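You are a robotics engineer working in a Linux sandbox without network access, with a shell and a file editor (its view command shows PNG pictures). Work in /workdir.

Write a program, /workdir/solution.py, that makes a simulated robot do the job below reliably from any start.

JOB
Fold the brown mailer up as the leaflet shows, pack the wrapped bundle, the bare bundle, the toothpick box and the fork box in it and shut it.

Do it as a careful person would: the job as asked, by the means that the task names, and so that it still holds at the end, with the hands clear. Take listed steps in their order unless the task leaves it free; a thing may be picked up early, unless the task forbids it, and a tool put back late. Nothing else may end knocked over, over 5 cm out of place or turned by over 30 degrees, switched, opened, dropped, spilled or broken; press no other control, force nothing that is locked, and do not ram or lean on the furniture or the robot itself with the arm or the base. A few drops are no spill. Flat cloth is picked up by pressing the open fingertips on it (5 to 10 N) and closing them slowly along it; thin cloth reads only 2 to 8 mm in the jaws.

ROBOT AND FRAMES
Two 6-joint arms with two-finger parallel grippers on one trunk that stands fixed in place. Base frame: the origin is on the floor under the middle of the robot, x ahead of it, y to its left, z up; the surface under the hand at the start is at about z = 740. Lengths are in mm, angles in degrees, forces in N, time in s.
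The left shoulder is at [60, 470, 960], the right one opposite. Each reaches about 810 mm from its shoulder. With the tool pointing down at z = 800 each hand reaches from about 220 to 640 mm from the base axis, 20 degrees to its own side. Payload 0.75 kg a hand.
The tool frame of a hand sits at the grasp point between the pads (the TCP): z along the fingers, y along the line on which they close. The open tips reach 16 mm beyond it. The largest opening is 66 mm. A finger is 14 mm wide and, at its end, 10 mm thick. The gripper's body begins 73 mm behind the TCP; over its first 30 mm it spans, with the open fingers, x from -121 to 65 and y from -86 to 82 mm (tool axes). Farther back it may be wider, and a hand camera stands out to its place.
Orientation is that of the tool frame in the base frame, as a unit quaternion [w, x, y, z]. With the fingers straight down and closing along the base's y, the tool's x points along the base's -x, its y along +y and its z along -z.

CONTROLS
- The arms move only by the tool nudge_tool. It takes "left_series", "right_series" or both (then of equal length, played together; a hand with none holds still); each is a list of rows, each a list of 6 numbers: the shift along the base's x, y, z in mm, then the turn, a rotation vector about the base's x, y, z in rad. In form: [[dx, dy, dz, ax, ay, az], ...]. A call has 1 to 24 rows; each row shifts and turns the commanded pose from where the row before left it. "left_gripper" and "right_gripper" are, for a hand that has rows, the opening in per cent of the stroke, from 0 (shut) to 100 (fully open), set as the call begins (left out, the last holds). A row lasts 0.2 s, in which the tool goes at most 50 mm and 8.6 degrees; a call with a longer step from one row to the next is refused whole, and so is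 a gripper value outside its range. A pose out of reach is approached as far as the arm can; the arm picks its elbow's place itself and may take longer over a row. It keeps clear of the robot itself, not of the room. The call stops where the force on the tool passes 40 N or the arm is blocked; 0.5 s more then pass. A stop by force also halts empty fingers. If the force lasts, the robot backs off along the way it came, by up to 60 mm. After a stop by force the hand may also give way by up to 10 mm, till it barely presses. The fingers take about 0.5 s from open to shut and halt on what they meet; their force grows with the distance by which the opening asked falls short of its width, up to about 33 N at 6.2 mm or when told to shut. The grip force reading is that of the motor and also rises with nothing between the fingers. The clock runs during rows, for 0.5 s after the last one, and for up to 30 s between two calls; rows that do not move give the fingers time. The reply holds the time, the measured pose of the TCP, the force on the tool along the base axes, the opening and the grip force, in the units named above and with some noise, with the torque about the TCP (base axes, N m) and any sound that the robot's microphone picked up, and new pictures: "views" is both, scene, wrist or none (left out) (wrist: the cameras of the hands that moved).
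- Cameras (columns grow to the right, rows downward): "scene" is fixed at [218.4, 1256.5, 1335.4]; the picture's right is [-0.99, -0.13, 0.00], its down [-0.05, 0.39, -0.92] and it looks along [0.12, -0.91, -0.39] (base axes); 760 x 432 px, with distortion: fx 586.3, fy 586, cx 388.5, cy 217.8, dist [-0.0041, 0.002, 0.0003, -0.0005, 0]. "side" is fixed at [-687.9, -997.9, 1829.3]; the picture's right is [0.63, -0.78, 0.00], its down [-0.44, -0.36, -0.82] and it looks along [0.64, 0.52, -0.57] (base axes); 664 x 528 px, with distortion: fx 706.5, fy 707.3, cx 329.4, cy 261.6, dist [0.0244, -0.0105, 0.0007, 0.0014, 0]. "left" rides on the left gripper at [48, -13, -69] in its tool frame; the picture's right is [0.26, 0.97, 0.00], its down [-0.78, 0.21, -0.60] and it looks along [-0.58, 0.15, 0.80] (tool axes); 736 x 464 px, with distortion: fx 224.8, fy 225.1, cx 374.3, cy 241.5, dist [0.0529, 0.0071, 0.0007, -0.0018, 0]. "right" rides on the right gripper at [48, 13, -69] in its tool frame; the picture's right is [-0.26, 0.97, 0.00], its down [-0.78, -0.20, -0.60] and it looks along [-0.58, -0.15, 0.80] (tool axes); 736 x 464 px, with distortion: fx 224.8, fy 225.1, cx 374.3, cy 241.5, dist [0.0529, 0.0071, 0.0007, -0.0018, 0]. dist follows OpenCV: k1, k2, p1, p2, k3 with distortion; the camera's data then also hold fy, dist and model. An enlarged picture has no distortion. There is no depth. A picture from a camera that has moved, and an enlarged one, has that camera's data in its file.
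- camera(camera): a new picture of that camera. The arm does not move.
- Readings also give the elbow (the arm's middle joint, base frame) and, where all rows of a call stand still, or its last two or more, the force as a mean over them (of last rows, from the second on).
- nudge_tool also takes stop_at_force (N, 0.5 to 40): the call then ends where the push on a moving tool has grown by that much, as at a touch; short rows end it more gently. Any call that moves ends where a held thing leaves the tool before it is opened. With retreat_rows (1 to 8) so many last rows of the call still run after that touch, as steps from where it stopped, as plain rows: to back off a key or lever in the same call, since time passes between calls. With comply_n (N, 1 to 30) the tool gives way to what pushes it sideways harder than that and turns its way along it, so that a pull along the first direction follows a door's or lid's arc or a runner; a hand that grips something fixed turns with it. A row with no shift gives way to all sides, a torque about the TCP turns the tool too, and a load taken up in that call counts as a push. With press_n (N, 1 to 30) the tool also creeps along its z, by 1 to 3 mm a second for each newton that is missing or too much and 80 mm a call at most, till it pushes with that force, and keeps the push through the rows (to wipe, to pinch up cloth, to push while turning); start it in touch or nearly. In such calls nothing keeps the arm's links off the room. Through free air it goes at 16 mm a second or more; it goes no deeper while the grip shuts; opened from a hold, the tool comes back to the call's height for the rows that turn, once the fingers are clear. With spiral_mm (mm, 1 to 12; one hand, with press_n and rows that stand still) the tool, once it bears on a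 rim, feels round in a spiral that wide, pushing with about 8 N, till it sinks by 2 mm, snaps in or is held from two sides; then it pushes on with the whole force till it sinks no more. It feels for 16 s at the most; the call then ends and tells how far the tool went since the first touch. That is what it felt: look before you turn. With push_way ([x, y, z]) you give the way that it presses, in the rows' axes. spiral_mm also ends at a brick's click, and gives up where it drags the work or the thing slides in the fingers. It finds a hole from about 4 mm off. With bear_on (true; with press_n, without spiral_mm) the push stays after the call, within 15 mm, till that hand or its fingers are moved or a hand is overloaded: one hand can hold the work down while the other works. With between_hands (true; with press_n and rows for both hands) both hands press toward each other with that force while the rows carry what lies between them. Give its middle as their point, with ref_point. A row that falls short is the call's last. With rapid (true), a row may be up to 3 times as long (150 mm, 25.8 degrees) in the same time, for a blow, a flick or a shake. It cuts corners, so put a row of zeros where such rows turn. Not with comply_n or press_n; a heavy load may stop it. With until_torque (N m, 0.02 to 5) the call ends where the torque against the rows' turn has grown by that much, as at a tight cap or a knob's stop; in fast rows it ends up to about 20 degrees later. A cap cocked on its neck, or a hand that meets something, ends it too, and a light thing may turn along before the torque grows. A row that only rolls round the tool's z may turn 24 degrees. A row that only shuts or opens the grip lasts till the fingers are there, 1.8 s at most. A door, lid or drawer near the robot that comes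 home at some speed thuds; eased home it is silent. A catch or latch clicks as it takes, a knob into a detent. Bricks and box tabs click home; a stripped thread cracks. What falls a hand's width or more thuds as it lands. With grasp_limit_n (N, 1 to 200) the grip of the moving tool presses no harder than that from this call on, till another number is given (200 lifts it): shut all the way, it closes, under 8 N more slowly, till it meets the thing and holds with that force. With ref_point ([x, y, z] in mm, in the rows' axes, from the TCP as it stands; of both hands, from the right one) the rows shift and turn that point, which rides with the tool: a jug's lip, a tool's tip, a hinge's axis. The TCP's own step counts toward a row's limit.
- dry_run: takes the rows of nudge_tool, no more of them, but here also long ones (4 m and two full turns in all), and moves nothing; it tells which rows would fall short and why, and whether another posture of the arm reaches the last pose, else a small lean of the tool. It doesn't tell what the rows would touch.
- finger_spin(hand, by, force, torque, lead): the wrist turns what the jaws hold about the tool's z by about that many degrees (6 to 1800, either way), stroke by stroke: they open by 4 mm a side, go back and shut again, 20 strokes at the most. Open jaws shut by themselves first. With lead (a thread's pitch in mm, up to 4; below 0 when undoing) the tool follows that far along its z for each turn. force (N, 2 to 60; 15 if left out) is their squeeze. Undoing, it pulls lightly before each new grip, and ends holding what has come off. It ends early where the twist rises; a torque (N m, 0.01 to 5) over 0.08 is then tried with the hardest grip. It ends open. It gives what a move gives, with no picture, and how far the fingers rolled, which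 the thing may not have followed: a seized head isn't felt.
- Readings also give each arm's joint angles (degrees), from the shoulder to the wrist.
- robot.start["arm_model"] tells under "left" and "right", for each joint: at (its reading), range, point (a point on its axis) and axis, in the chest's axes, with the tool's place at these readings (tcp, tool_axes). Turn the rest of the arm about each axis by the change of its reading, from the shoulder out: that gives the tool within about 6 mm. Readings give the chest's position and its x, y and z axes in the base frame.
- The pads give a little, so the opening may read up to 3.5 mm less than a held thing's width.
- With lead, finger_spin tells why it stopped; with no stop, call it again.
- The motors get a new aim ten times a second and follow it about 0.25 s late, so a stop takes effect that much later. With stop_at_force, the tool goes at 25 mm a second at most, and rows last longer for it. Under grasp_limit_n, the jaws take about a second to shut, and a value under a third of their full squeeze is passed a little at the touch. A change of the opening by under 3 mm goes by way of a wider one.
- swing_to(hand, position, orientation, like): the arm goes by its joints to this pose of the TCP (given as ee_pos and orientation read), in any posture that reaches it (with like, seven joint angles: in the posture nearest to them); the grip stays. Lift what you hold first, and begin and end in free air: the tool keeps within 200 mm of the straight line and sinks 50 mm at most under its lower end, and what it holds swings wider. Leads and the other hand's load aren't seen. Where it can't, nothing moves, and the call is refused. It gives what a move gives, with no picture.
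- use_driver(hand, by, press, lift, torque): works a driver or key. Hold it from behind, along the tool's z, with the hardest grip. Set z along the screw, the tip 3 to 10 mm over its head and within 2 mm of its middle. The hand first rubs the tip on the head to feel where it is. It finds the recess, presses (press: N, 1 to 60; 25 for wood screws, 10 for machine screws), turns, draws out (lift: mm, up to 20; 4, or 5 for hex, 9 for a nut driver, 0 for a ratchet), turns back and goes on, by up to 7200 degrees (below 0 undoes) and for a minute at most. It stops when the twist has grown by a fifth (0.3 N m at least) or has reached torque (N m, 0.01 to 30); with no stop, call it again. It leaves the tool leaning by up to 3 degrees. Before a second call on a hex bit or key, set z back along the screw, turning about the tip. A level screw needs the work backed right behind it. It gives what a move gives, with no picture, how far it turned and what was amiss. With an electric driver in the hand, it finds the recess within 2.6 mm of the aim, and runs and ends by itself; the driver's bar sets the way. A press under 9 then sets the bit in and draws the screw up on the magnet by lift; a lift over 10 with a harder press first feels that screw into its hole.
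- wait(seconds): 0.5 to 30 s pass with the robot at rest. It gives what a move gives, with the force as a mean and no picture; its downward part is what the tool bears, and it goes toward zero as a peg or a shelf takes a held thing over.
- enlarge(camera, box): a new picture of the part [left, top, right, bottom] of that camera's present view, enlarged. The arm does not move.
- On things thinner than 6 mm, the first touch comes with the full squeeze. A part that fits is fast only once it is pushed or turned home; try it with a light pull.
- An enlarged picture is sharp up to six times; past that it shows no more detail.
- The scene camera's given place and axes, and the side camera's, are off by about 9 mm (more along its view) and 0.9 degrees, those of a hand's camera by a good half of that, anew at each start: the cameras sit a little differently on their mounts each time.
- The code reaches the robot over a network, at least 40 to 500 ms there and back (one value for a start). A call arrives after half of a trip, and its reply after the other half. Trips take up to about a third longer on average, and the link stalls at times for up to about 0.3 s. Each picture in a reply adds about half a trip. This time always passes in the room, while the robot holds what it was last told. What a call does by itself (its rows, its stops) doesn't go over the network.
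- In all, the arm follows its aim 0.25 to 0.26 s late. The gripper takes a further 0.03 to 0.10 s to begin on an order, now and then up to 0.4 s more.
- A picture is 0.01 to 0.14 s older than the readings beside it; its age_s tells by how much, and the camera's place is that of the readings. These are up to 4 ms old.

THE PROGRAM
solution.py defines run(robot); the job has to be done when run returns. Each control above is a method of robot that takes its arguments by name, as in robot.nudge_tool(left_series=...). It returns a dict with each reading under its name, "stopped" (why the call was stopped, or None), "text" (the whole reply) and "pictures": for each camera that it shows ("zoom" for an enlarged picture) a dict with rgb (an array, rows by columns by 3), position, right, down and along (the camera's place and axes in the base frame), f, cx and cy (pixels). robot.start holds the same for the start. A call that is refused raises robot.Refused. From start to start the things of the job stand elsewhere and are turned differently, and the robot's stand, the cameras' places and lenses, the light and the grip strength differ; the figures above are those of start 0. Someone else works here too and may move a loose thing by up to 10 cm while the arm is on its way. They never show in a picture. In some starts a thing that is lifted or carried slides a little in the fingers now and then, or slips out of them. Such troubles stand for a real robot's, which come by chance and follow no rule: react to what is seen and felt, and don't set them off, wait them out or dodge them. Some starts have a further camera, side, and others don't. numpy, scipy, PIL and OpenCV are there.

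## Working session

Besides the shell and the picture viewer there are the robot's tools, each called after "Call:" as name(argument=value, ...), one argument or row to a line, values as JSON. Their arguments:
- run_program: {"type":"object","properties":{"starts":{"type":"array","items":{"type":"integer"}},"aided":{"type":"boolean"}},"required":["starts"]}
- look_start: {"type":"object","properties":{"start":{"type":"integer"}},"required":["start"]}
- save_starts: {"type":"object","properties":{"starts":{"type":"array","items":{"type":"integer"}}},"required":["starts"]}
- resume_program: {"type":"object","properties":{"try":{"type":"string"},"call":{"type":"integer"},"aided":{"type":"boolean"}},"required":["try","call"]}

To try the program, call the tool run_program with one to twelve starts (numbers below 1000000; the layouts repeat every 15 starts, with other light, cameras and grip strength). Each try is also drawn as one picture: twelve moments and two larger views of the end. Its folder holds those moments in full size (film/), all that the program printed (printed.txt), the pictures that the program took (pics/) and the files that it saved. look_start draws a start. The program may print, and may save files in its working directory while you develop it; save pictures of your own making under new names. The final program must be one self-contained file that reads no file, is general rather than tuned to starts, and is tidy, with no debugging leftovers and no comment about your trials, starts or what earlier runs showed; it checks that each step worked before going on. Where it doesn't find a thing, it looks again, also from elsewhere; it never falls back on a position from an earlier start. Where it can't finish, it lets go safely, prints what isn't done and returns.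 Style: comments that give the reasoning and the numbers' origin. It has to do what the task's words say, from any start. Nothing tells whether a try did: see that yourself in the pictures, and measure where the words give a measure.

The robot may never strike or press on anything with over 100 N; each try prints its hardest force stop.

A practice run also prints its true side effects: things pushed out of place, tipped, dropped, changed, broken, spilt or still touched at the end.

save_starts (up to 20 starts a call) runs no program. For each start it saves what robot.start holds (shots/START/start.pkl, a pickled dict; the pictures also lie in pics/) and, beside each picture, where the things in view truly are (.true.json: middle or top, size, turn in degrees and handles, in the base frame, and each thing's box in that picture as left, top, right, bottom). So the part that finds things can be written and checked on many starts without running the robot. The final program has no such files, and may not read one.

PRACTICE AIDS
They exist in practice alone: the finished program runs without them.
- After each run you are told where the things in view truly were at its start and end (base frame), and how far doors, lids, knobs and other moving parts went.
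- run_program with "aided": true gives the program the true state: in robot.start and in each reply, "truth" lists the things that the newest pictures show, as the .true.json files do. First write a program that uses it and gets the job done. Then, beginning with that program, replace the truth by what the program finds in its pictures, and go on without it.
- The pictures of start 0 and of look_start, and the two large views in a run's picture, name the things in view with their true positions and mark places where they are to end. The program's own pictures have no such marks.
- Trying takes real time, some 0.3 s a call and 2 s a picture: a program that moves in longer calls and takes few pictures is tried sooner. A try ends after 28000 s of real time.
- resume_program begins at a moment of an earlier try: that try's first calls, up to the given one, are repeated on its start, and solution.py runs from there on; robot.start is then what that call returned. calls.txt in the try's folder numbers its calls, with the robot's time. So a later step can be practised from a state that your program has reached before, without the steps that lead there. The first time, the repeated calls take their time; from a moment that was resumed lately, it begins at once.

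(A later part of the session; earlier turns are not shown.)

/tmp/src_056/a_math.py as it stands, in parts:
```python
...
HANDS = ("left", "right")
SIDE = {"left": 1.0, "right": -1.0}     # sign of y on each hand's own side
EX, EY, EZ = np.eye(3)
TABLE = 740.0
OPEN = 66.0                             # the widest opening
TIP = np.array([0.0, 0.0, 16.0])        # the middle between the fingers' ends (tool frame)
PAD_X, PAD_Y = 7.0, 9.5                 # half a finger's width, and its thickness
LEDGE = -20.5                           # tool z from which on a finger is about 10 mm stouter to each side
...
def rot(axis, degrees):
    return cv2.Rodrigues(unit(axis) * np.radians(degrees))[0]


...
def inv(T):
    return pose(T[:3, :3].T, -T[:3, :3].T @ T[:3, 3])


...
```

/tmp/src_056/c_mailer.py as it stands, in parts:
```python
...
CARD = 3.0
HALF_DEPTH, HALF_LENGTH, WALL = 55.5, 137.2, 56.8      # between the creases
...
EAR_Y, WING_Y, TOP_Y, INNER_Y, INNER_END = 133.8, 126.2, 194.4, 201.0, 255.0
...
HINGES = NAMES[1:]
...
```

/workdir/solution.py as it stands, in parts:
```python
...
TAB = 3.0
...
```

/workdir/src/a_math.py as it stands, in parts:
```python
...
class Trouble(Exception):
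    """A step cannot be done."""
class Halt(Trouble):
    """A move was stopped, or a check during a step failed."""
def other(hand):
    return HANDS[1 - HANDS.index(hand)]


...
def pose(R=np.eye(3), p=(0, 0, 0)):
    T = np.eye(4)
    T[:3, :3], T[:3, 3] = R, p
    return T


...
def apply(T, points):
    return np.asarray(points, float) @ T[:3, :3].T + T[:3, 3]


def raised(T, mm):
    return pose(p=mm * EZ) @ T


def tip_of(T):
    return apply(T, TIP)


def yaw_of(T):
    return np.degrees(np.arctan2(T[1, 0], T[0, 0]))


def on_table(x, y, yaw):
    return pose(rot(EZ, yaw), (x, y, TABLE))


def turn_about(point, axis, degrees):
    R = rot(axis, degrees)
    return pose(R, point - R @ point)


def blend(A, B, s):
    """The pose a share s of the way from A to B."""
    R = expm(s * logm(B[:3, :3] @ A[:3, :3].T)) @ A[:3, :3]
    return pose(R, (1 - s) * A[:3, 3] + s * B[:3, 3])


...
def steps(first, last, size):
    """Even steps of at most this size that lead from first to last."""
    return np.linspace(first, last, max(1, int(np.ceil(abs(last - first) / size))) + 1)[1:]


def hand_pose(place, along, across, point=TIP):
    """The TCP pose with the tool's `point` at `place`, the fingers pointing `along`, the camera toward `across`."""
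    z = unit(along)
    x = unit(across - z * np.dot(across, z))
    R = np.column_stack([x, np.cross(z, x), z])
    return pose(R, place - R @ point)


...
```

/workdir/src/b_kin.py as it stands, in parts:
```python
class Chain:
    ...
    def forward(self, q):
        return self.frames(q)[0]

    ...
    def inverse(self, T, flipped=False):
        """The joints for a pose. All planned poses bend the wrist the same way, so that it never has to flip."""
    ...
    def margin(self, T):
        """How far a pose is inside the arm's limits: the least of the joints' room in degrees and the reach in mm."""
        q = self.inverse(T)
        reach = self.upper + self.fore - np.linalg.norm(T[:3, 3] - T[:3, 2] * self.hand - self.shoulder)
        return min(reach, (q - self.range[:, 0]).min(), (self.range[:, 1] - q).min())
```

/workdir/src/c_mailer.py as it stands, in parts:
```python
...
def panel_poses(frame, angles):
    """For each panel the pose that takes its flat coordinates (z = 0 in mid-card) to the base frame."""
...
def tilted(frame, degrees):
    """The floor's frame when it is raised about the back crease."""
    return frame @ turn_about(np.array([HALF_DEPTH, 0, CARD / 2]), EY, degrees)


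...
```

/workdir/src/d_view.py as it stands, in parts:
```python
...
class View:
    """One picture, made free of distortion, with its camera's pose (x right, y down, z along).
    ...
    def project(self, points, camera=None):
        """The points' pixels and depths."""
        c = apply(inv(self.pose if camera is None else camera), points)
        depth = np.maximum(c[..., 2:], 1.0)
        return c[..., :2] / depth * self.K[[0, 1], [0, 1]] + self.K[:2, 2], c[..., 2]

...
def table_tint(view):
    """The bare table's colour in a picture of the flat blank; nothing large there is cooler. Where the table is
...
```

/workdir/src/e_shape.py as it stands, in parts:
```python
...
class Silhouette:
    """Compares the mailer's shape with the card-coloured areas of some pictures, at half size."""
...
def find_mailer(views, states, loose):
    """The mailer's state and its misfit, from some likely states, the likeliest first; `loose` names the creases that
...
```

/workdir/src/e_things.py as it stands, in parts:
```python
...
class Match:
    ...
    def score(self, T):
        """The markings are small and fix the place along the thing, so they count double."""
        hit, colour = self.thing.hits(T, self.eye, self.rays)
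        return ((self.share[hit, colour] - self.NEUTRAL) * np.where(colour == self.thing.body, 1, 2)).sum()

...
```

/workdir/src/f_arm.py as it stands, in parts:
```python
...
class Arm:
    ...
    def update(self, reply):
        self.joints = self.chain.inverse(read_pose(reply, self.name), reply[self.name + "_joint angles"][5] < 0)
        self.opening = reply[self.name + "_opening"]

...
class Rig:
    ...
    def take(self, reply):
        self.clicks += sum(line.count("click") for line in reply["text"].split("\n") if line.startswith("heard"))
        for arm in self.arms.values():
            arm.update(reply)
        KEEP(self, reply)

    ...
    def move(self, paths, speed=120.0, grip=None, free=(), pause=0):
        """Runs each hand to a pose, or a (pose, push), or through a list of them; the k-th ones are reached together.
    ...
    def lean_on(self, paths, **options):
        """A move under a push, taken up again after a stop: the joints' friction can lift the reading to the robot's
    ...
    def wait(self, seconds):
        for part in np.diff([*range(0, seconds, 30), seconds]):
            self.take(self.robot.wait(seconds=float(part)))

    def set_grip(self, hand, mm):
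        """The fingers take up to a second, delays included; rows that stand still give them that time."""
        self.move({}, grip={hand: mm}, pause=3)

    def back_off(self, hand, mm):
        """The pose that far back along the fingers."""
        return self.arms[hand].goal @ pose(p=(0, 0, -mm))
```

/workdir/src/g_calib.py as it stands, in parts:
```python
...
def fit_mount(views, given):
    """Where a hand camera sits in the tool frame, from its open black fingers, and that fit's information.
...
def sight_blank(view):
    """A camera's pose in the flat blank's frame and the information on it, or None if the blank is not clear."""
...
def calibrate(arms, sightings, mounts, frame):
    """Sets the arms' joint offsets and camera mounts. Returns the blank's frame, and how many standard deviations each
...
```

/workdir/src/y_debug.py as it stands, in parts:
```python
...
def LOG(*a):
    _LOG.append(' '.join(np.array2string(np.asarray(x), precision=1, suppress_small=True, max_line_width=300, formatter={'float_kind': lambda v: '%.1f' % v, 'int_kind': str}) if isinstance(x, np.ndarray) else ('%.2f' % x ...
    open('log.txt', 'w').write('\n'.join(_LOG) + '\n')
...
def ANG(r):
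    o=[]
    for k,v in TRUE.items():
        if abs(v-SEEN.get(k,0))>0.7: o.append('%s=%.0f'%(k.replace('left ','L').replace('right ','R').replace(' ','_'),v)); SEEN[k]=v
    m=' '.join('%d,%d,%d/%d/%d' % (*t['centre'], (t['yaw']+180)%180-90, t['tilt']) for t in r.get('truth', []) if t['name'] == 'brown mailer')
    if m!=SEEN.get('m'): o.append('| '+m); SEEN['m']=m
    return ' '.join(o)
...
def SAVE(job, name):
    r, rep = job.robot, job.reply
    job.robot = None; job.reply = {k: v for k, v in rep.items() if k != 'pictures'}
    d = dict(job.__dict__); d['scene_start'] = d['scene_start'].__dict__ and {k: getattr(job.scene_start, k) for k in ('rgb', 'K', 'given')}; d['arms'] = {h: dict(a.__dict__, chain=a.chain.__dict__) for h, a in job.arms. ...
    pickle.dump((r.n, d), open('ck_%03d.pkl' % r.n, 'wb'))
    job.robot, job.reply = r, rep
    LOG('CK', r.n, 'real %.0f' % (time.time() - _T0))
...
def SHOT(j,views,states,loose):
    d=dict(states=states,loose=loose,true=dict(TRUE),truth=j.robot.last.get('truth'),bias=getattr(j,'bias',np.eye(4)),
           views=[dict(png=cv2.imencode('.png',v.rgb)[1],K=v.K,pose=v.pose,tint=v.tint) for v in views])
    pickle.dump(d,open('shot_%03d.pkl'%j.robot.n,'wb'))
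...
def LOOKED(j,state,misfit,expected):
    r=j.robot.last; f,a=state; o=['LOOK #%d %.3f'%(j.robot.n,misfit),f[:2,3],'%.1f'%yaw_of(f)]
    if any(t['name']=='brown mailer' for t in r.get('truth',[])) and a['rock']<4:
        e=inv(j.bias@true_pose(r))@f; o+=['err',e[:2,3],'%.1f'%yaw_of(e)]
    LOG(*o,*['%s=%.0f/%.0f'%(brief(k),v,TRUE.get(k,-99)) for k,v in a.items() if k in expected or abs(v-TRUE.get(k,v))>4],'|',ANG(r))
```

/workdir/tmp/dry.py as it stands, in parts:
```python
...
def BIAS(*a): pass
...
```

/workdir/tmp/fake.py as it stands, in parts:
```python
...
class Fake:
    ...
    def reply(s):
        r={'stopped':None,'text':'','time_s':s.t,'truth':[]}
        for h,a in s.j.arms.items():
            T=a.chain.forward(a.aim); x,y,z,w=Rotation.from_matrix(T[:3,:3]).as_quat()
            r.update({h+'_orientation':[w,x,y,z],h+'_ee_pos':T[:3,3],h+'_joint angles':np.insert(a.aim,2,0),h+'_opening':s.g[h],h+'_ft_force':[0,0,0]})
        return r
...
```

```bash
cd /workdir; cat > src/h_job.py <<'EOF'


# ---------------------------------------------------------------------------
# Watching the mailer and moving it as a whole. From here on a hand's pose is written for the left hand in the mailer's
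# frame, as the fingertips' place, the way they point and the side that the camera is on. Where a hand leans, that
# keeps its body, which spans 170 mm, clear of the card and of the other arm.
# ---------------------------------------------------------------------------
PARK = (-50, 255, 115)      # beside the mailer, and 95 mm over the things that lie there
# From these poses a hand sees its half of the mailer past its open fingers.
LOOKOUTS = (((-70, 150, 170), (0.4, -0.4, -1), (-1, 0.7, 0)), ((-20, 260, 200), (0, -0.5, -1), (-0.3, 1, 0)))
# These show the flat blank with the wrist turned in many ways, so that the joints' offsets can be told apart.
STATIONS = (((-30, 170, 190), (0, 0, -1), (-1, 0.6, 0)), ((-70, 140, 120), (0.35, -0.2, -1), (-1, 0.1, 0)),
            ((10, 200, 120), (0, -0.5, -1), (-0.2, 1, 0)), ((-70, 200, 90), (0.1, -0.4, -1), (-0.8, 0.8, 0)),
            ((-40, 130, 110), (-0.1, 0, -1), (-1, -0.3, 0)), LOOKOUTS[0])


class Cell(Rig):
    """The arms together with what is known of the cameras and the mailer."""

    def __init__(self, robot):
        super().__init__(robot)
        self.frame = None                        # the mailer's pose on the table
        self.angles = dict.fromkeys(HINGES + ["rock"], 0.0)
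        self.scene_start = View(robot.start["pictures"]["scene"])
        self.scene = self.scene_start.given      # the scene camera's true pose, once it is calibrated

    def at(self, hand, place, along=(0, 0, -1), across=(-1, 0, 0), point=TIP):
        """A hand's pose, given in the mailer's frame as for the left hand and mirrored for the right one."""
        mirror = np.array([1, SIDE[hand], 1])
        return self.frame @ hand_pose(mirror * place, mirror * along, mirror * across, mirror * point)

    def on(self, hand, panel, angles, place, along, across, frame=None):
        """The same in the flat coordinates of a panel, with the creases at these angles."""
        mirror = np.array([1, SIDE[hand], 1])
        poses = panel_poses(self.frame if frame is None else frame, {**self.angles, **angles})
        return poses[panel] @ hand_pose(mirror * place, mirror * along, mirror * across)

    def shifted(self, T, *shift):
        """A pose shifted along the mailer's axes."""
        return pose(p=self.frame[:3, :3] @ shift) @ T

    def local(self, point):
        return apply(inv(self.frame), point)

    def parked(self, hand, like=None):
        """Upright beside the mailer, where the hand has room to roll; rolled as it is for the pose `like`."""
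        arm = self.arms[hand]
        T = self.at(hand, PARK)
        # Wherever the mailer lies, the hand stays clear of the robot's stand and well within its reach.
        T[:2, 3] = np.clip(T[:2, 3] * (1, SIDE[hand]), (290, 200), (400, 400)) * (1, SIDE[hand])
        q, w = arm.chain.inverse(T), arm.chain.inverse(arm.goal if like is None else like)
        q[5] = np.clip(w[5] + w[3] * np.cos(np.radians(w[4])), -170, 170)
        return arm.chain.forward(q)

    def park(self, *hands):
        self.move({hand: self.parked(hand) for hand in hands}, speed=170, free=hands)

    def travel(self, goals, opening=0.0):
        """Takes hands to new poses by way of their parking places, and does the rolling there."""
        self.move({hand: [self.parked(hand), self.parked(hand, T), T] for hand, T in goals.items()}, speed=170,
                  grip=dict.fromkeys(goals, opening), free=goals)

    def withdraw(self):
        """Lets go and takes both hands out of the work: back along the fingers, up, outward and then to the side.
        The lower hand goes last, as it may be holding the mailer down against a sprung flap."""
        for hand in sorted(HANDS, key=lambda hand: -tip_of(self.arms[hand].pose)[2]):
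            arm = self.arms[hand]
            for _ in range(3):
                try:
                    grip = {hand: min(arm.opening + 10, OPEN)} if arm.opening > 1 else None
                    self.move({hand: arm.goal}, grip=grip, pause=3)
                    ways = (self.back_off(hand, 45), raised(arm.goal, 30))
                    back = next((T for T in ways if arm.chain.margin(T) >= 0), arm.goal)
                    _, y, z = self.local(tip_of(back))
                    up = raised(back, max(0, 100 - z))
                    out = self.shifted(up, 0, SIDE[hand] * max(0, 230 - SIDE[hand] * y), 0)
                    self.move({hand: [T for T in (back, up, out) if arm.chain.margin(T) >= 0]}, speed=70)
                    self.park(hand)
                    break
                except Trouble:
                    continue

    def hand_view(self, hand):
        view = View(self.robot.camera(camera=hand)["pictures"][hand])
        view.pose, view.tint = self.arms[hand].pose @ self.arms[hand].mount, self.arms[hand].tint
        return view

    def scene_view(self):
        """The mailer's part of the scene camera's picture, enlarged: 640 mm take in the flat blank however it lies."""
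        whole = self.scene_start
        middle, depth = whole.project(apply(self.frame, (50, 0, 50)), self.scene)
        half = whole.size / whole.size[0] * 320 / depth * whole.K[0, 0]
        middle = np.clip(middle, half, whole.size - half)
        box = [int(edge) for edge in (*(middle - half), *(middle + half))]
        view = View(self.robot.enlarge(camera="scene", box=box)["pictures"]["zoom"])
        view.pose, view.tint = self.scene @ inv(whole.given) @ view.given, table_tint(whole)
        return view

    def look(self, hands, expected=None, mishaps=(), tolerance=0.09):
        """Measures the mailer from where these hands are and with the scene camera, and tells whether it was made out.
        `expected` holds the angles that the last step should have left, `mishaps` those that it may have left.
        A true shape misfits by up to 0.06; a look from close by, with the hands in the way, needs more tolerance."""
        views = [self.hand_view(hand) for hand in hands] + [self.scene_view()]
        likely = [expected, {}, *mishaps] if expected else [{}]
        states = [(self.frame, {**self.angles, **angles}) for angles in likely]
        loose = [name for name in expected or () if name != "rock"]
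        SHOT(self, views, states, loose)
        state, misfit = find_mailer(views, states, loose)
        LOOKED(self, state, misfit, expected or {})
        if misfit < tolerance:
            self.frame, self.angles = state
        return misfit < tolerance

    def shows(self, hand, angles):
        """Whether the pictures fit these angles better than those last measured."""
        shape = Silhouette([self.hand_view(hand), self.scene_view()], self.frame)
        LOG("shows", shape.score((self.frame, {**self.angles, **angles})) - shape.score((self.frame, self.angles)), ANG(self.robot.last))
        return shape.score((self.frame, {**self.angles, **angles})) > shape.score((self.frame, self.angles))

    def inspect(self, expected=None, mishaps=()):
        for lookout in LOOKOUTS:
            self.travel({hand: self.at(hand, *lookout) for hand in HANDS}, OPEN)
            if self.look(HANDS, expected, mishaps):
                return
        raise Trouble("the mailer is not as expected, and its shape cannot be made out")

    def attempt(self, action):
        """Does a step. If that breaks off, the hands are taken out so that the mailer can be looked at."""
        try:
            action()
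        except Trouble as trouble:
            print("A step broke off:", trouble)
            LOG("HALT", trouble)
            self.withdraw()

    def until(self, done, action, expected=None, mishaps=(), tries=3):
        """Repeats a step, with a look after each try, till it has worked."""
        for _ in range(tries):
            if done():
                return
            LOG("STEP", getattr(action, "func", action).__name__, "t=%.0f" % self.reply["time_s"])
            self.attempt(action)
            self.inspect(expected, mishaps)
            SAVE(self, "")
        if not done():
            raise Trouble(f"a step has not worked in {tries} tries")

    def slide(self, target):
        """Clamps the mailer between the hands with 5 N and slides it. The flat blank is taken by its back ears' edges,
        with the fingers bearing on the table so that they cannot ride over them; the box by its side walls."""
        flat = self.angles["back"] < 45
        x, y, z, lean, down = (78, 184.5, -1, -0.1, 3) if flat else (0, 141, 24, 0.7, 0)
        edge, level = TIP - PAD_Y * EY, dict.fromkeys(HANDS, z)

        def clamp(gap, up=0.0, squeeze=0.0):
            return {hand: (self.at(hand, (x, y + gap, level[hand] + up), (0, -lean, -1), -EX, edge),
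                           -SIDE[hand] * squeeze * self.frame[:3, 1] - down * (up == 0) * EZ) for hand in HANDS}

        def through(stages, speed):
            self.move({hand: [stage[hand] for stage in stages] for hand in HANDS}, speed=speed)
        self.travel({hand: T for hand, (T, _) in clamp(14, 25).items()})
        # A push of over 7 N gets past the joints' friction, so the readings then tell where the table is.
        self.move({hand: (T, 2.5 * push) for hand, (T, push) in clamp(12).items()}, speed=25)
        if flat:
            for hand, arm in self.arms.items():
                level[hand] = np.clip(apply(arm.pose, TIP - SIDE[hand] * PAD_Y * EY)[2] - TABLE, -6, 3)
        through([clamp(12), clamp(0, 0, 5)], 20)
        LOG("clamp", level["left"], level["right"], *[(tip_of(a.pose) - tip_of(a.goal)) @ self.frame[:3, :3] for a in self.arms.values()])
        start, stages = self.frame, []
        for s in steps(0, 1, 0.2):
            self.frame = blend(start, target, s)
            stages.append(clamp(0, 0, 5))
        through(stages, 30)
        through([clamp(0), clamp(10, 2), clamp(14, 25)], 50)

    def lies_at(self, target, mm, degrees):
        off = inv(target) @ self.frame
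        return np.linalg.norm(off[:2, 3]) < mm and abs(yaw_of(off)) < degrees

    def line_up(self, target):
        self.until(partial(self.lies_at, target, 8, 2.5), partial(self.slide, target))

    def survey(self):
        """Calibrates both arms and the scene camera on the blank. Tells whether all pictures agree."""
        sightings, views = [], {hand: [] for hand in HANDS}
        for station in STATIONS:
            self.move({hand: self.at(hand, *station) for hand in HANDS}, free=HANDS, pause=1)
            for hand in HANDS:
                views[hand].append(self.hand_view(hand))
                seen = sight_blank(views[hand][-1])
                if seen:
                    sightings.append((hand, self.arms[hand].joints, *seen))
        mounts = {hand: fit_mount(views[hand], self.arms[hand].given_mount) for hand in HANDS}
        if not all(mounts[hand] and sum(sighting[0] == hand for sighting in sightings) >= 3 for hand in HANDS):
            return False
        self.frame, misses = calibrate(self.arms, sightings, mounts, self.frame)
        LOG("survey", len(sightings), misses, self.frame[:2, 3], yaw_of(self.frame), *[self.arms[h].offset for h in HANDS])
        for _ in range(2):
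            view = self.scene_view()
            seen = sight_blank(view)
            if seen:
                self.scene = self.frame @ seen[0] @ inv(view.given) @ self.scene_start.given
                return np.median(misses) < 5
            self.park(*HANDS)
        return False

    def find(self):
        """Finds the flat blank, by either hand's camera or the scene camera, and surveys it."""
        views = [View(self.robot.start["pictures"][camera]) for camera in (*HANDS, "scene")]
        for height in (240, 200, 280):
            frame, agreement = max(map(find_blank, views), key=lambda found: found[1] > 0.5)
            LOG("find", agreement)
            if agreement > 0.3:
                self.frame = frame
                if self.survey():
                    BIAS(self)
                    return
            self.move({hand: hand_pose((330, SIDE[hand] * 150, TABLE + height), -EZ, -EX) for hand in HANDS},
                      free=HANDS)
            views = [self.hand_view(hand) for hand in HANDS[::-1]]
        raise Trouble("the flat mailer cannot be made out")
EOF
cat > src/i_walls.py <<'EOF'


# ---------------------------------------------------------------------------
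# Front and back wall
# ---------------------------------------------------------------------------
FACE = np.array([PAD_X, 0, TIP[2]])     # the shut fingers' end, at its edge on the camera's side
UPRIGHT = 68.0                          # a wall or ear that rests at this angle is pulled upright by the later folds
STRIDE = 46.0                           # the opening at which 5.3 degrees of roll put the fingers' ends 6 mm apart
# By the arms' kinematics, all poses at the box are in reach and clear of the robot's stand when it stands here.
WORK_X, WORK_Y, WORK_YAW = 361.0, 35.0, 4.0


class Walls(Cell):
    def hold_down(self, hand, T, force=15.0):
        """Sets the shut fingers on the card at the pose T and presses. With the friction of fingers (0.5) and table
        (0.35), 15 N hold the mailer against twice the push that a crease needs."""
        self.move({hand: raised(T, 25)}, grip={hand: 0}, free=[hand])
        self.move({hand: [T, (T, -force * EZ)]}, speed=30)

    def pinch(self, hand):
        """Shuts the jaws on card, on which they read 1.6 to 3.6 mm."""
        self.set_grip(hand, 0)
        LOG("pinch", self.arms[hand].opening, ANG(self.reply))
        if not 0.8 < self.arms[hand].opening < 8:
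            raise Halt("the jaws missed the card")

    def lift_edge(self, hand, crease, radius, rest, top, push):
        """Raises a panel by its cut edge from the angle `rest` to `top`, while the other hand holds the mailer.
        `crease` lies on the table with x from that edge to the crease. Returns a function for more moves on that arc.

        No finger gets under card that lies flat. So one of the spread fingers butts the edge and takes it 10 mm up by
        friction; the hand rolls till the other finger's end is 6 mm below the card, and that one takes over as a ramp.
        """
        holder, way = other(hand), crease[:3, 0]
        held, press = self.arms[holder].goal, self.arms[holder].push
        half, level, low = STRIDE / 2 + PAD_Y, 0.0, np.degrees(10 / radius)

        def finger(angle, lean, roll=0.0, yaw=0.0, corner=0, up=6.0, gap=0.0):
            """The edge meets the fingers `up` from their ends: both of them, or the outer corner (1, -1) of one."""
            R = rot(EZ, -yaw) @ rot(EY, -lean) @ rot(EX, roll) @ np.diag([1.0, -1, -1])
            x, z = radius * np.cos(np.radians(angle)), radius * np.sin(np.radians(angle))
            return crease @ pose(R, (-x - gap, corner * half, z + level) - R @ (FACE - corner * half * EY - up * EZ))

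        def first(angle, gap=0.0, roll=-2):
            return finger(angle, -5, roll, 3, 1, 0, gap)

        def bear(poses, forces, rise, speed):
            """The holding hand pushes back, so that the soft arms do not carry the mailer off."""
            forces = np.broadcast_to(forces, len(poses))
            self.move({hand: [(T, force * way + rise * EZ) for T, force in zip(poses, forces)],
                       holder: [(held, press - 0.6 * force * way) for force in forces]}, speed=speed)

        def arc(angles, forces, rise=1.0):
            bear([finger(a, min(a - 1, 24), up=np.interp(a, (22, 45), (6, 8))) for a in angles], forces, rise, 40)

        def ahead():
            """Without card to bear on, each newton of the push carries the fingers about 2.5 mm on."""
            return (tip_of(self.arms[hand].pose) - tip_of(self.arms[hand].goal)) @ way

        def walk():
            """Feels for the table and the edge, and hands the edge from one finger to the other."""
            nonlocal level, radius
            self.move({hand: first(low, 9)}, speed=60, grip={hand: STRIDE}, free=[hand])
            self.move({hand: [first(0, 7), (first(0, 7), -7 * EZ)]}, speed=20)
            level = np.clip(apply(self.arms[hand].pose, FACE - half * EY)[2] - TABLE, -6, 4)
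            self.move({hand: [(first(0, 7), -2 * EZ), (first(0), -2 * EZ)]}, speed=15)
            bear([first(0)], push, -1, 10)
            LOG("butt", level, ahead())
            if ahead() > 1.5 * push:
                return False
            radius -= np.clip(ahead(), -3, 3)
            bear([first(0.9 * low), first(low, roll=5.3), finger(low, -5, 5.3, 0, 1, 0), finger(low, -5, 5.3, -3, -1)],
                 push, 0, 20)
            bear([finger(1.2 * low, 0, 0, -3, -1), finger(1.6 * low, 4)], push, 0.5, 40)
            LOG("lift", ahead(), ANG(self.reply))
            return ahead() < 1.5 * push
        if rest > 6:    # the edge stands over 10 mm high already
            self.move({hand: finger(rest, min(rest - 1, 24), gap=14)}, speed=60, grip={hand: STRIDE}, free=[hand])
            bear([finger(rest, min(rest - 1, 24))], push / 2, 0, 15)
        else:
            for _ in range(4):
                if walk():
                    break
                bear([finger(2 * low, 0), finger(2 * low, 0, gap=14)], 0, 0, 40)
            else:
                raise Halt("an edge keeps slipping off the fingers")
        angles = steps(max(rest, 1.6 * low), top, 5)
        arc(angles, np.interp(angles, (10, 30), (0.7 * push, push - 3)))
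        return arc

    def berth(self):
        """Where the flat blank is worked on: the left hand just reaches its back wall, and the robot's stand leaves
        the right one room at its front edge. Sideways it moves 10 mm at most, for the things that lie beside it."""
        y = self.frame[1, 3]
        return on_table(383, y + np.clip(30 - y, -10, 10), 0)

    def raise_front_edge(self):
        """With the back wall held down, floor and front wall rise as one about the back crease. From 66 degrees they
        spring back to about 35, which leaves the front wall in the air for the jaws."""
        hold = self.at("left", (103, 45, CARD), (0, -0.15, -1))
        self.travel({"left": raised(hold, 70), "right": self.at("right", (-125, 110, 110), across=EX)})
        self.hold_down("left", hold)
        self.angles["rock"] = rest = self.angles["back"]
        if rest > 28:
            return
        self.move({"right": self.at("right", (-130, 0, 50 + 2 * rest), across=EX)})
        arc = self.lift_edge("right", self.frame @ pose(p=HALF_DEPTH * EX), HALF_DEPTH - FRONT_END, rest, 66, 6)
        self.wait(20)
        arc(steps(66, 34, 5), 1, 0)
        self.move({"right": self.shifted(self.arms["right"].goal, -22, 0, -5)}, speed=25)

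    def fold_front_wall(self):
        """Pinches the raised front wall, lays the floor back on the table, draws the mailer to where it is finished
        and overbends the wall to 131 degrees, the most that the hand's body allows. The hand keeps hold of it."""
        def grip(angle, frame, x=-86.0):
            return self.on("right", "front", {"front": angle}, (x, 95, 0), (1, -0.22, 0), EY, frame)

        def slanted(tilt, x):
            """In line with the wall the hand would hit the stand, so the wide jaws come on 22 degrees steeper."""
            floor = tilted(self.frame, tilt)
            front = panel_poses(floor, self.angles)["front"]
            slant = turn_about(np.array([-99.0, 0, 0]), EY, max(0, 22 - rest))
            return front @ slant @ inv(front) @ grip(rest, floor, x)

        def bend(grips, down):
            self.move({"right": [(T, -down * EZ) for T in grips]}, speed=50)
        rest, tilt = self.angles["front"], max(self.angles["rock"], 35)
        self.move({"right": slanted(tilt, -132)}, grip={"right": 60}, free=["right"])
        if not self.look(["right"], {"rock": tilt, "back": tilt}, tolerance=0.15) or self.angles["rock"] < 26:
            raise Halt("the front edge has not stayed up")
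        flat, rest, tilt = self.frame, self.angles["front"], self.angles["rock"]
        home, first = on_table(WORK_X, flat[1, 3], WORK_YAW), max(rest, 40)
        self.move({"right": [slanted(tilt, -128), slanted(tilt, -86)]}, speed=60)
        self.pinch("right")
        self.move({"left": [self.arms["left"].goal, self.back_off("left", 50), self.at("left", (0, 230, 170))]})
        bend([grip(a, tilted(flat, tilt)) for a in steps(max(rest, 22), first, 8)], 0)
        bend([grip(first + s * (80 - first), tilted(flat, tilt * (1 - s))) for s in steps(0, 1, 0.2)], 4)
        bend([grip(80 + 25 * s, blend(flat, home, s)) for s in steps(0, 1, 0.2)], 3)
        self.frame = home
        self.angles.update(rock=0.0, front=80.0)
        bend([grip(a, home) for a in steps(105, 131, 6)], 6)
        self.wait(40)
        bend([grip(a, home) for a in steps(131, 80, 8)], 0)

    def fold_back_wall(self):
        """Back wall, lid and tuck flap still stand out as one straight board. The left hand pinches it from the side
        and swings it over to 133 degrees, the most that the robot's body allows; it comes to rest at about 80."""
        def grip(angle, y=102.0, roll=0.0):
            return self.on("left", "tuck", {"back": angle}, (242, y, 0), -EY, (1, 0, -roll))

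        def swing(first, last, down):
            self.move({"left": [(grip(a), -down * EZ) for a in steps(first, last, 6)]}, speed=60)
        # A little high and rolled, the hand keeps its body 10 mm above the things on the table.
        back = self.angles["back"]
        self.move({"left": [grip(back + 25, 200), grip(back + 4, 150, 0.12)]}, grip={"left": 60}, free=["left"])
        if not self.look(["left"], {"back": back, "front": 80.0}, tolerance=0.15) or self.angles["back"] < 20:
            raise Halt("the lid is not where it can be gripped")
        rest = self.angles["back"] + 6
        self.move({"left": [grip(rest - 2, 145, 0.12), grip(rest - 2, roll=0.12), grip(rest)]}, speed=60)
        self.pinch("left")
        # The right hand holds the floor till the board is upright. Then it makes room, and the left one bears down.
        self.set_grip("right", 24)
        self.move({"right": self.back_off("right", 55)})
        self.move({"right": self.at("right", (0, 40, 85), (0.25, 0, -1), EX)}, grip={"right": 0})
        self.hold_down("right", self.at("right", (0, 25, CARD), (0.25, 0, -1), EX))
        swing(rest, 90, 0)
        self.move({"left": (grip(90), -8 * EZ), "right": self.arms["right"].goal}, speed=60)
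        self.move({"right": [self.back_off("right", 70), self.at("right", (-60, 260, 130), across=EY)]})
        self.angles["back"] = 77.0
        swing(90, 133, 8)
        LOG(ANG(self.reply))
        self.wait(40)
        swing(133, 80, 4)
        self.move({"left": grip(80)})
        self.set_grip("left", 50)
        self.move({"left": self.back_off("left", 60)})
        self.move({"left": self.shifted(self.arms["left"].goal, -100, 60, 0)})

    def fold_long_walls(self):
        """Goes on from whatever state the two walls are in."""
        if self.angles["front"] < UPRIGHT or self.angles["rock"] > 4:
            if self.angles["front"] < 20 and self.angles["back"] < 45 and not self.lies_at(self.berth(), 20, 6):
                self.line_up(self.berth())
            self.raise_front_edge()
            self.fold_front_wall()
        else:
            hold = self.at("right", (22, 25, CARD), (0, -0.2, -1), EX)
            self.travel({"right": raised(hold, 130), "left": self.at("left", (0, 230, 170))})
            self.hold_down("right", hold)
        self.fold_back_wall()

    def stand(self, *names):
        return min(self.angles[name] for name in names) > UPRIGHT

    def make_long_walls(self):
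        self.line_up(self.berth())
        # What is left if the step breaks off: the edge raised, the front wall half done, nothing, the back half done.
        mishaps = [{"front": front, "back": back, "rock": rock}
                   for front, back, rock in ((1, 32, 32), (66, 30, 30), (1, 1, 0), (77, 45, 0))]
        self.until(partial(self.stand, "front", "back"), self.fold_long_walls,
                   {"front": 77.0, "back": 77.0, "rock": 0.0}, mishaps)
EOF
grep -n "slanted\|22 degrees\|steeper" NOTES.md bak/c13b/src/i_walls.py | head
```

```text
bak/c13b/src/i_walls.py:97:        def slanted(tilt, x):
bak/c13b/src/i_walls.py:102:        self.move({"right": slanted(tilt, -132)}, grip={"right": 60}, free=["right"])
bak/c13b/src/i_walls.py:107:        self.move({"right": [slanted(tilt, -128), slanted(tilt, -86)]}, speed=60)
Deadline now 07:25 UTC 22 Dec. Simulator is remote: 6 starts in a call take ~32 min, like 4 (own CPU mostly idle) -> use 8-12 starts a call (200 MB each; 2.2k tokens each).
Run 078: 300, 302, 303 done; 301, 308 blank pushed 75 mm in the front lift; 305 box dragged while packing.
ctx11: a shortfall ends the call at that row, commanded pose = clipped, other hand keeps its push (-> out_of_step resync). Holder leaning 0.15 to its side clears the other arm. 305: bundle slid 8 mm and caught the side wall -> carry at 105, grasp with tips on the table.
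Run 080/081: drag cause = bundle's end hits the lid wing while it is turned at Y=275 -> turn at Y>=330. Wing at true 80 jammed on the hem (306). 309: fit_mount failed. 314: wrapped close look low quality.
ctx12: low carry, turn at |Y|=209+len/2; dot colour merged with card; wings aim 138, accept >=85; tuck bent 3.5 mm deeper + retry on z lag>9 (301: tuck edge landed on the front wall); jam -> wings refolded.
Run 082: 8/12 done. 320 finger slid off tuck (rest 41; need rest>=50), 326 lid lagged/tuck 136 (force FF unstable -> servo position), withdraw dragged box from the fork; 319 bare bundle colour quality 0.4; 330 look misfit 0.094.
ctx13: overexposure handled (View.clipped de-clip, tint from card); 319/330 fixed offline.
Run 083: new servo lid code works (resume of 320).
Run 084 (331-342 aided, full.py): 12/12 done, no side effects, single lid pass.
```

```bash
cd /workdir; cat > src/j_sides.py <<'EOF'


# ---------------------------------------------------------------------------
# Ears and side walls
# ---------------------------------------------------------------------------
HEEL = np.array([-PAD_X, 0, TIP[2]])    # the shut fingers' end, at its edge away from the camera
CROOK = np.array([-PAD_X, 0, LEDGE])    # the nook under the fingers' ledge on that side


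class Sides(Walls):
    def hold_floor(self, hand, y=35.0):
        T = self.at(hand, (-3, y, CARD), (0.25, -0.1, -1), EX)
        self.travel({hand: raised(T, 85)})
        self.hold_down(hand, T, 20.0)

    def leave_floor(self, hand):
        T = self.arms[hand].goal
        self.move({hand: [T, raised(T, 85)]}, speed=90)
        self.park(hand)

    def ear_finger(self, hand, wall, angle, gap=0.0):
        """The shut fingers' end against the outer face of an ear that stands at this angle: half way up, and 36 mm
        from its crease. At the back the hand comes from the side, as the lid towers over that ear."""
        along = (0.15, -0.1 - angle / 700, -1) if wall == "front" else (0.2, -1.05 - angle / 900, -1)
        R = self.at(hand, (0, 0, 0), along)[:3, :3]
        name = f"{hand} {wall} ear"
        ear = panel_poses(self.frame, {**self.angles, name: angle})[name]
        stout = np.abs(ear[:3, 2] @ R[:, :2]) @ (PAD_X, PAD_Y)
        x = (HALF_DEPTH + 29) * (-1 if wall == "front" else 1)
        return pose(R, apply(ear, (x, SIDE[hand] * (EAR_Y + 36), -CARD / 2 - stout - gap)) - R @ TIP)

    def fold_ears(self, hand):
        """An ear's crease stops at 140 degrees. From 134 it springs back to 80."""
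        self.park(hand)
        self.hold_floor(other(hand))
        for wall in ("front", "back"):
            rest = self.angles[f"{hand} {wall} ear"]
            if rest > UPRIGHT:
                continue
            first = self.ear_finger(hand, wall, rest, 12)
            self.travel({hand: first @ pose(p=(0, 0, -70))})
            self.move({hand: first}, speed=80)
            self.move({hand: [self.ear_finger(hand, wall, a) for a in steps(rest, 134, 12)]}, speed=50)
            LOG(hand, wall, ANG(self.reply))
            self.wait(10)
            self.move({hand: [self.ear_finger(hand, wall, a) for a in steps(134, 62, 12)]}, speed=50)
            self.move({hand: self.back_off(hand, 70)}, speed=90)
        self.park(hand)
        self.leave_floor(other(hand))

    def make_ears(self, hand):
        ears = f"{hand} front ear", f"{hand} back ear"
        self.until(partial(self.stand, *ears), partial(self.fold_ears, hand), dict.fromkeys(ears, 80.0))

    def raise_side(self, hand):
        """Lifts a side flap, which is still one straight board, to 45 degrees."""
        s, rest = SIDE[hand], self.angles[f"{hand} outer"]
        if rest > 6:
            self.travel({hand: self.at(hand, (0, 271, 100), across=-EY)}, STRIDE)
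        else:
            # The fingers come down over the flap and sweep outward, which clears a thing that lies close to its edge.
            self.travel({hand: self.at(hand, (0, 240, 40), across=-EY)}, STRIDE)
            self.move({hand: [self.at(hand, (0, y, 10), across=-EY) for y in (240, 282)]}, speed=50)
        crease = self.frame @ pose(rot(EZ, -90 * s), s * HALF_LENGTH * EY)
        self.lift_edge(hand, crease, INNER_END + TAB - HALF_LENGTH, rest, max(45, rest + 7), 4)
        if rest < 20 and not self.shows(hand, {f"{hand} outer": 36.0, f"{hand} top": 10.0, f"{hand} inner": 10.0}):
            raise Halt("the side flap has slipped off the fingers")
        self.set_grip(hand, 0)
        LOG("45", ANG(self.reply))

    def side_finger(self, hand, y, z, lean, point, x=-25.0):
        """The shut fingers at a side wall, the camera inward and the wrist leaning outward. Working 25 mm ahead of the
        wall's middle keeps the hand off the lid."""
        return self.at(hand, (x, y, z), (0, -np.tan(np.radians(lean)), -1), -EY, point)

    def on_inner_wall(self, hand, angle, radius, push, z=64.0):
        """Pushes the inner wall, turned in by this angle from upright, that far from its crease at the height z."""
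        c, s = np.cos(np.radians(angle)), np.sin(np.radians(angle))
        place = 135 - radius * s + CARD / 2 * c, z + radius * c + CARD / 2 * s
        T = self.side_finger(hand, *place, 38, FACE if angle < 52 else HEEL)
        return T, push * self.frame[:3, :3] @ (0, -SIDE[hand] * c, -s)

    def roll_side(self, hand):
        """Stands the flap against the ears and rolls its inner wall over them, down to where it jams on its hem."""
        radius, path = INNER_END - HALF_LENGTH - 10, []
        for s in steps(0, 1, 0.2):
            angle = np.radians(45 + 45 * s)
            y, z = HALF_LENGTH + CARD / 2 + radius * np.cos(angle), radius * np.sin(angle)
            path.append(self.side_finger(hand, y, z, 24 + 14 * s, FACE, -25 * s))
        self.move({hand: path}, speed=70)
        LOG("up", ANG(self.reply))
        # The lever shortens so that the fingers stay on the wall, and the push grows to match.
        over, down = ((20, 45, 0), (40, 42, 2), (65, 34, 4), (90, 29, 6)), ((110, 26, 8), (125, 25, 9), (140, 25, 10))
        self.move({hand: [self.on_inner_wall(hand, *stage, z=61) for stage in over]}, speed=40)
        LOG("over", ANG(self.reply))
        self.move({hand: [self.on_inner_wall(hand, *stage) for stage in down]}, speed=30)
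        LOG("down", ANG(self.reply))

    def hook_side(self, hand):
        """The tabs only reach their slots when the hem is pressed down while the inner wall is held out against the
        ears. One hook does both: the ledge bears on the hem with 28 N, and the fingers swing upright and beyond,
        pulling 15 N. Card creeps under load, hence the waits. Both tabs click as they take."""
        holder = other(hand)
        held = self.arms[holder].goal
        for lean in (38, 30, 23, 17, 12, 7, 2, -2, -6, -9, -12, -14) + (-16,) * 9:
            y, z = np.interp(lean, (0, 38), (123, 133)), np.interp(lean, (-16, 38), (58, 66))
            pull, press = np.interp(lean, (10, 38), (15, 0)), np.interp(lean, (0, 38), (28, 20))
            T, force = self.side_finger(hand, y, z, lean, CROOK), self.frame[:3, :3] @ (0, SIDE[hand] * pull, -press)
            self.lean_on({hand: (T, force), holder: (held, -20 * EZ - 0.6 * force * (1, 1, 0))}, speed=20)
            self.wait(4)
            if lean in (38, 12, -6, -16): LOG(lean, self.local(apply(self.arms[hand].pose, CROOK)), np.round(self.arms[hand].force).astype(int), ANG(self.reply))
            # Lower than 52 mm, the ledge has slid off the hem.
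            if self.clicks >= 2 or self.local(apply(self.arms[hand].pose, CROOK))[2] < 52:
                break
        self.lean_on({hand: (T, force / 3), holder: (held, -20 * EZ)}, speed=20)
        return force

    def lock_side(self, hand):
        self.clicks = 0
        for _ in range(4):
            force = self.hook_side(hand)
            if self.clicks >= 2:
                break
            self.lean_on({hand: [(self.side_finger(hand, 124, 74, 5, CROOK), force * (0.5, 0.5, 0)),
                                 self.on_inner_wall(hand, 145, 25, 9)]}, speed=30)
            LOG("again", ANG(self.reply))
        way_out = ((120, 66, -6, CROOK), (118, 80, 3, CROOK), (118, 76, 3, TIP))
        self.move({hand: [self.side_finger(hand, *stage) for stage in way_out]}, speed=60)
        if self.clicks >= 2:
            LOG("locked", ANG(self.reply))
            # The hem is left with a ridge on its inner side, on which a wing could catch; this presses it level.
            T = self.side_finger(hand, 128.5, 60, -5, TIP, -15)
            self.lean_on({hand: [raised(T, 12), T, (T, -20 * EZ)]}, speed=30)
            self.wait(12)
            LOG("hem", self.local(tip_of(self.arms[hand].pose)), ANG(self.reply))
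            self.lean_on({hand: T}, speed=30)
        self.move({hand: self.side_finger(hand, 135, 125, 3, CROOK, -35)}, speed=60)

    def fold_side(self, hand):
        self.park(hand)
        self.hold_floor(other(hand), 80)
        self.raise_side(hand)
        self.roll_side(hand)
        self.lock_side(hand)
        self.park(hand)
        self.leave_floor(other(hand))

    def make_side(self, hand):
        """A side that is not locked springs back to well under 84 degrees. A locked one also squares its neighbours."""
        locked = {f"{hand} outer": 89.5, f"{hand} top": 84.0, f"{hand} inner": 95.0, "front": 83.5, "back": 83.5,
                  f"{hand} front ear": 89.5, f"{hand} back ear": 89.5}
        self.until(lambda: self.angles[f"{hand} outer"] > 84, partial(self.fold_side, hand), locked)
EOF
grep -h "^hem\|^locked" runs/084_*/log.txt | head -48
```

```text
locked Rtop=80
hem [-13.1 -131.3 59.0] Rtop=82 Rinner=97
locked Ltop=86
hem [-13.4 131.7 59.7] Ltop=88 Linner=91 | 366,31,741/4/0
locked Rtop=79
hem [-13.5 -130.6 59.1] Rtop=83 Rinner=97
locked Ltop=83 Linner=96
hem [-15.0 131.6 59.6] Ltop=88 Linner=91 | 367,20,741/4/0
locked Rtop=79 Rfront_ear=89 Rinner=100 Rback_ear=89 front=83 back=83 | 357,17,741/5/0
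hem [-13.2 -130.9 57.9] Rtop=83 Rinner=96
locked Ltop=84 Linner=95 | 354,16,741/4/0
hem [-14.3 131.5 59.4] Ltop=90 Linner=90 | 354,17,741/4/0
locked Rtop=80 | 360,48,741/5/0
hem [-15.7 -131.9 60.1] Rtop=83 Rinner=96
locked Ltop=87
hem [-12.8 131.2 60.1] Ltop=89 Linner=90
locked front=83 back=83 Rtop=79 Rinner=100 Rback_ear=89
hem [-14.6 -131.3 58.6] Rtop=83 Rinner=96
locked Linner=93 | 368,35,741/5/0
hem [-13.1 130.3 58.9] Ltop=88 Linner=91
locked Router=90 Rtop=80 Rinner=100 Rback_ear=89 front=83 back=83 | 364,0,741/6/0
hem [-12.7 -132.3 58.8] Rtop=88 Rinner=93
locked Louter=90 Ltop=85 Linner=94
hem [-15.2 132.2 58.3] Ltop=89 Linner=90 | 363,-1,741/5/0
locked Rtop=79 Router=90 Rinner=100 front=83 back=83
hem [-12.5 -131.4 59.1] Rtop=82 Rinner=97
locked Ltop=84 Linner=95 | 355,12,741/4/0
hem [-13.1 130.5 59.5] Ltop=90 Linner=90 | 355,13,741/4/0
locked Rfront_ear=89 Router=90 Rtop=79 Rinner=100 front=83 Rback_ear=89 back=83 | 354,24,741/4/0
hem [-11.4 -131.4 59.7] Rtop=86 Rinner=93
locked Linner=94
hem [-15.5 131.2 59.0] Ltop=91 Linner=89
locked Rtop=80
hem [-12.6 -133.5 58.5] Rtop=82 Rinner=98
locked Ltop=87 Linner=92 | 375,27,741/5/0
hem [-15.0 129.2 58.4] Ltop=90 Linner=90
locked Rtop=80
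hem [-13.7 -131.4 59.6] Rtop=82 Rinner=97
locked Louter=90 Ltop=86 Linner=94
hem [-15.5 131.4 59.1] Ltop=88 Linner=91 | 364,53,741/5/0
locked Rtop=79 Rinner=100 front=83 back=83
hem [-14.8 -132.4 59.6] Rtop=82 Rinner=98 | 374,30,741/5/0
locked Ltop=84
hem [-16.1 133.5 58.8] Ltop=88 Linner=91
locked Rtop=80
hem [-17.4 -130.7 58.7] Rtop=81 Rinner=98 | 375,31,741/5/0
locked Ltop=83 Linner=96
hem [-13.0 131.4 58.9] Ltop=88 Linner=91 | 375,31,741/4/0
```

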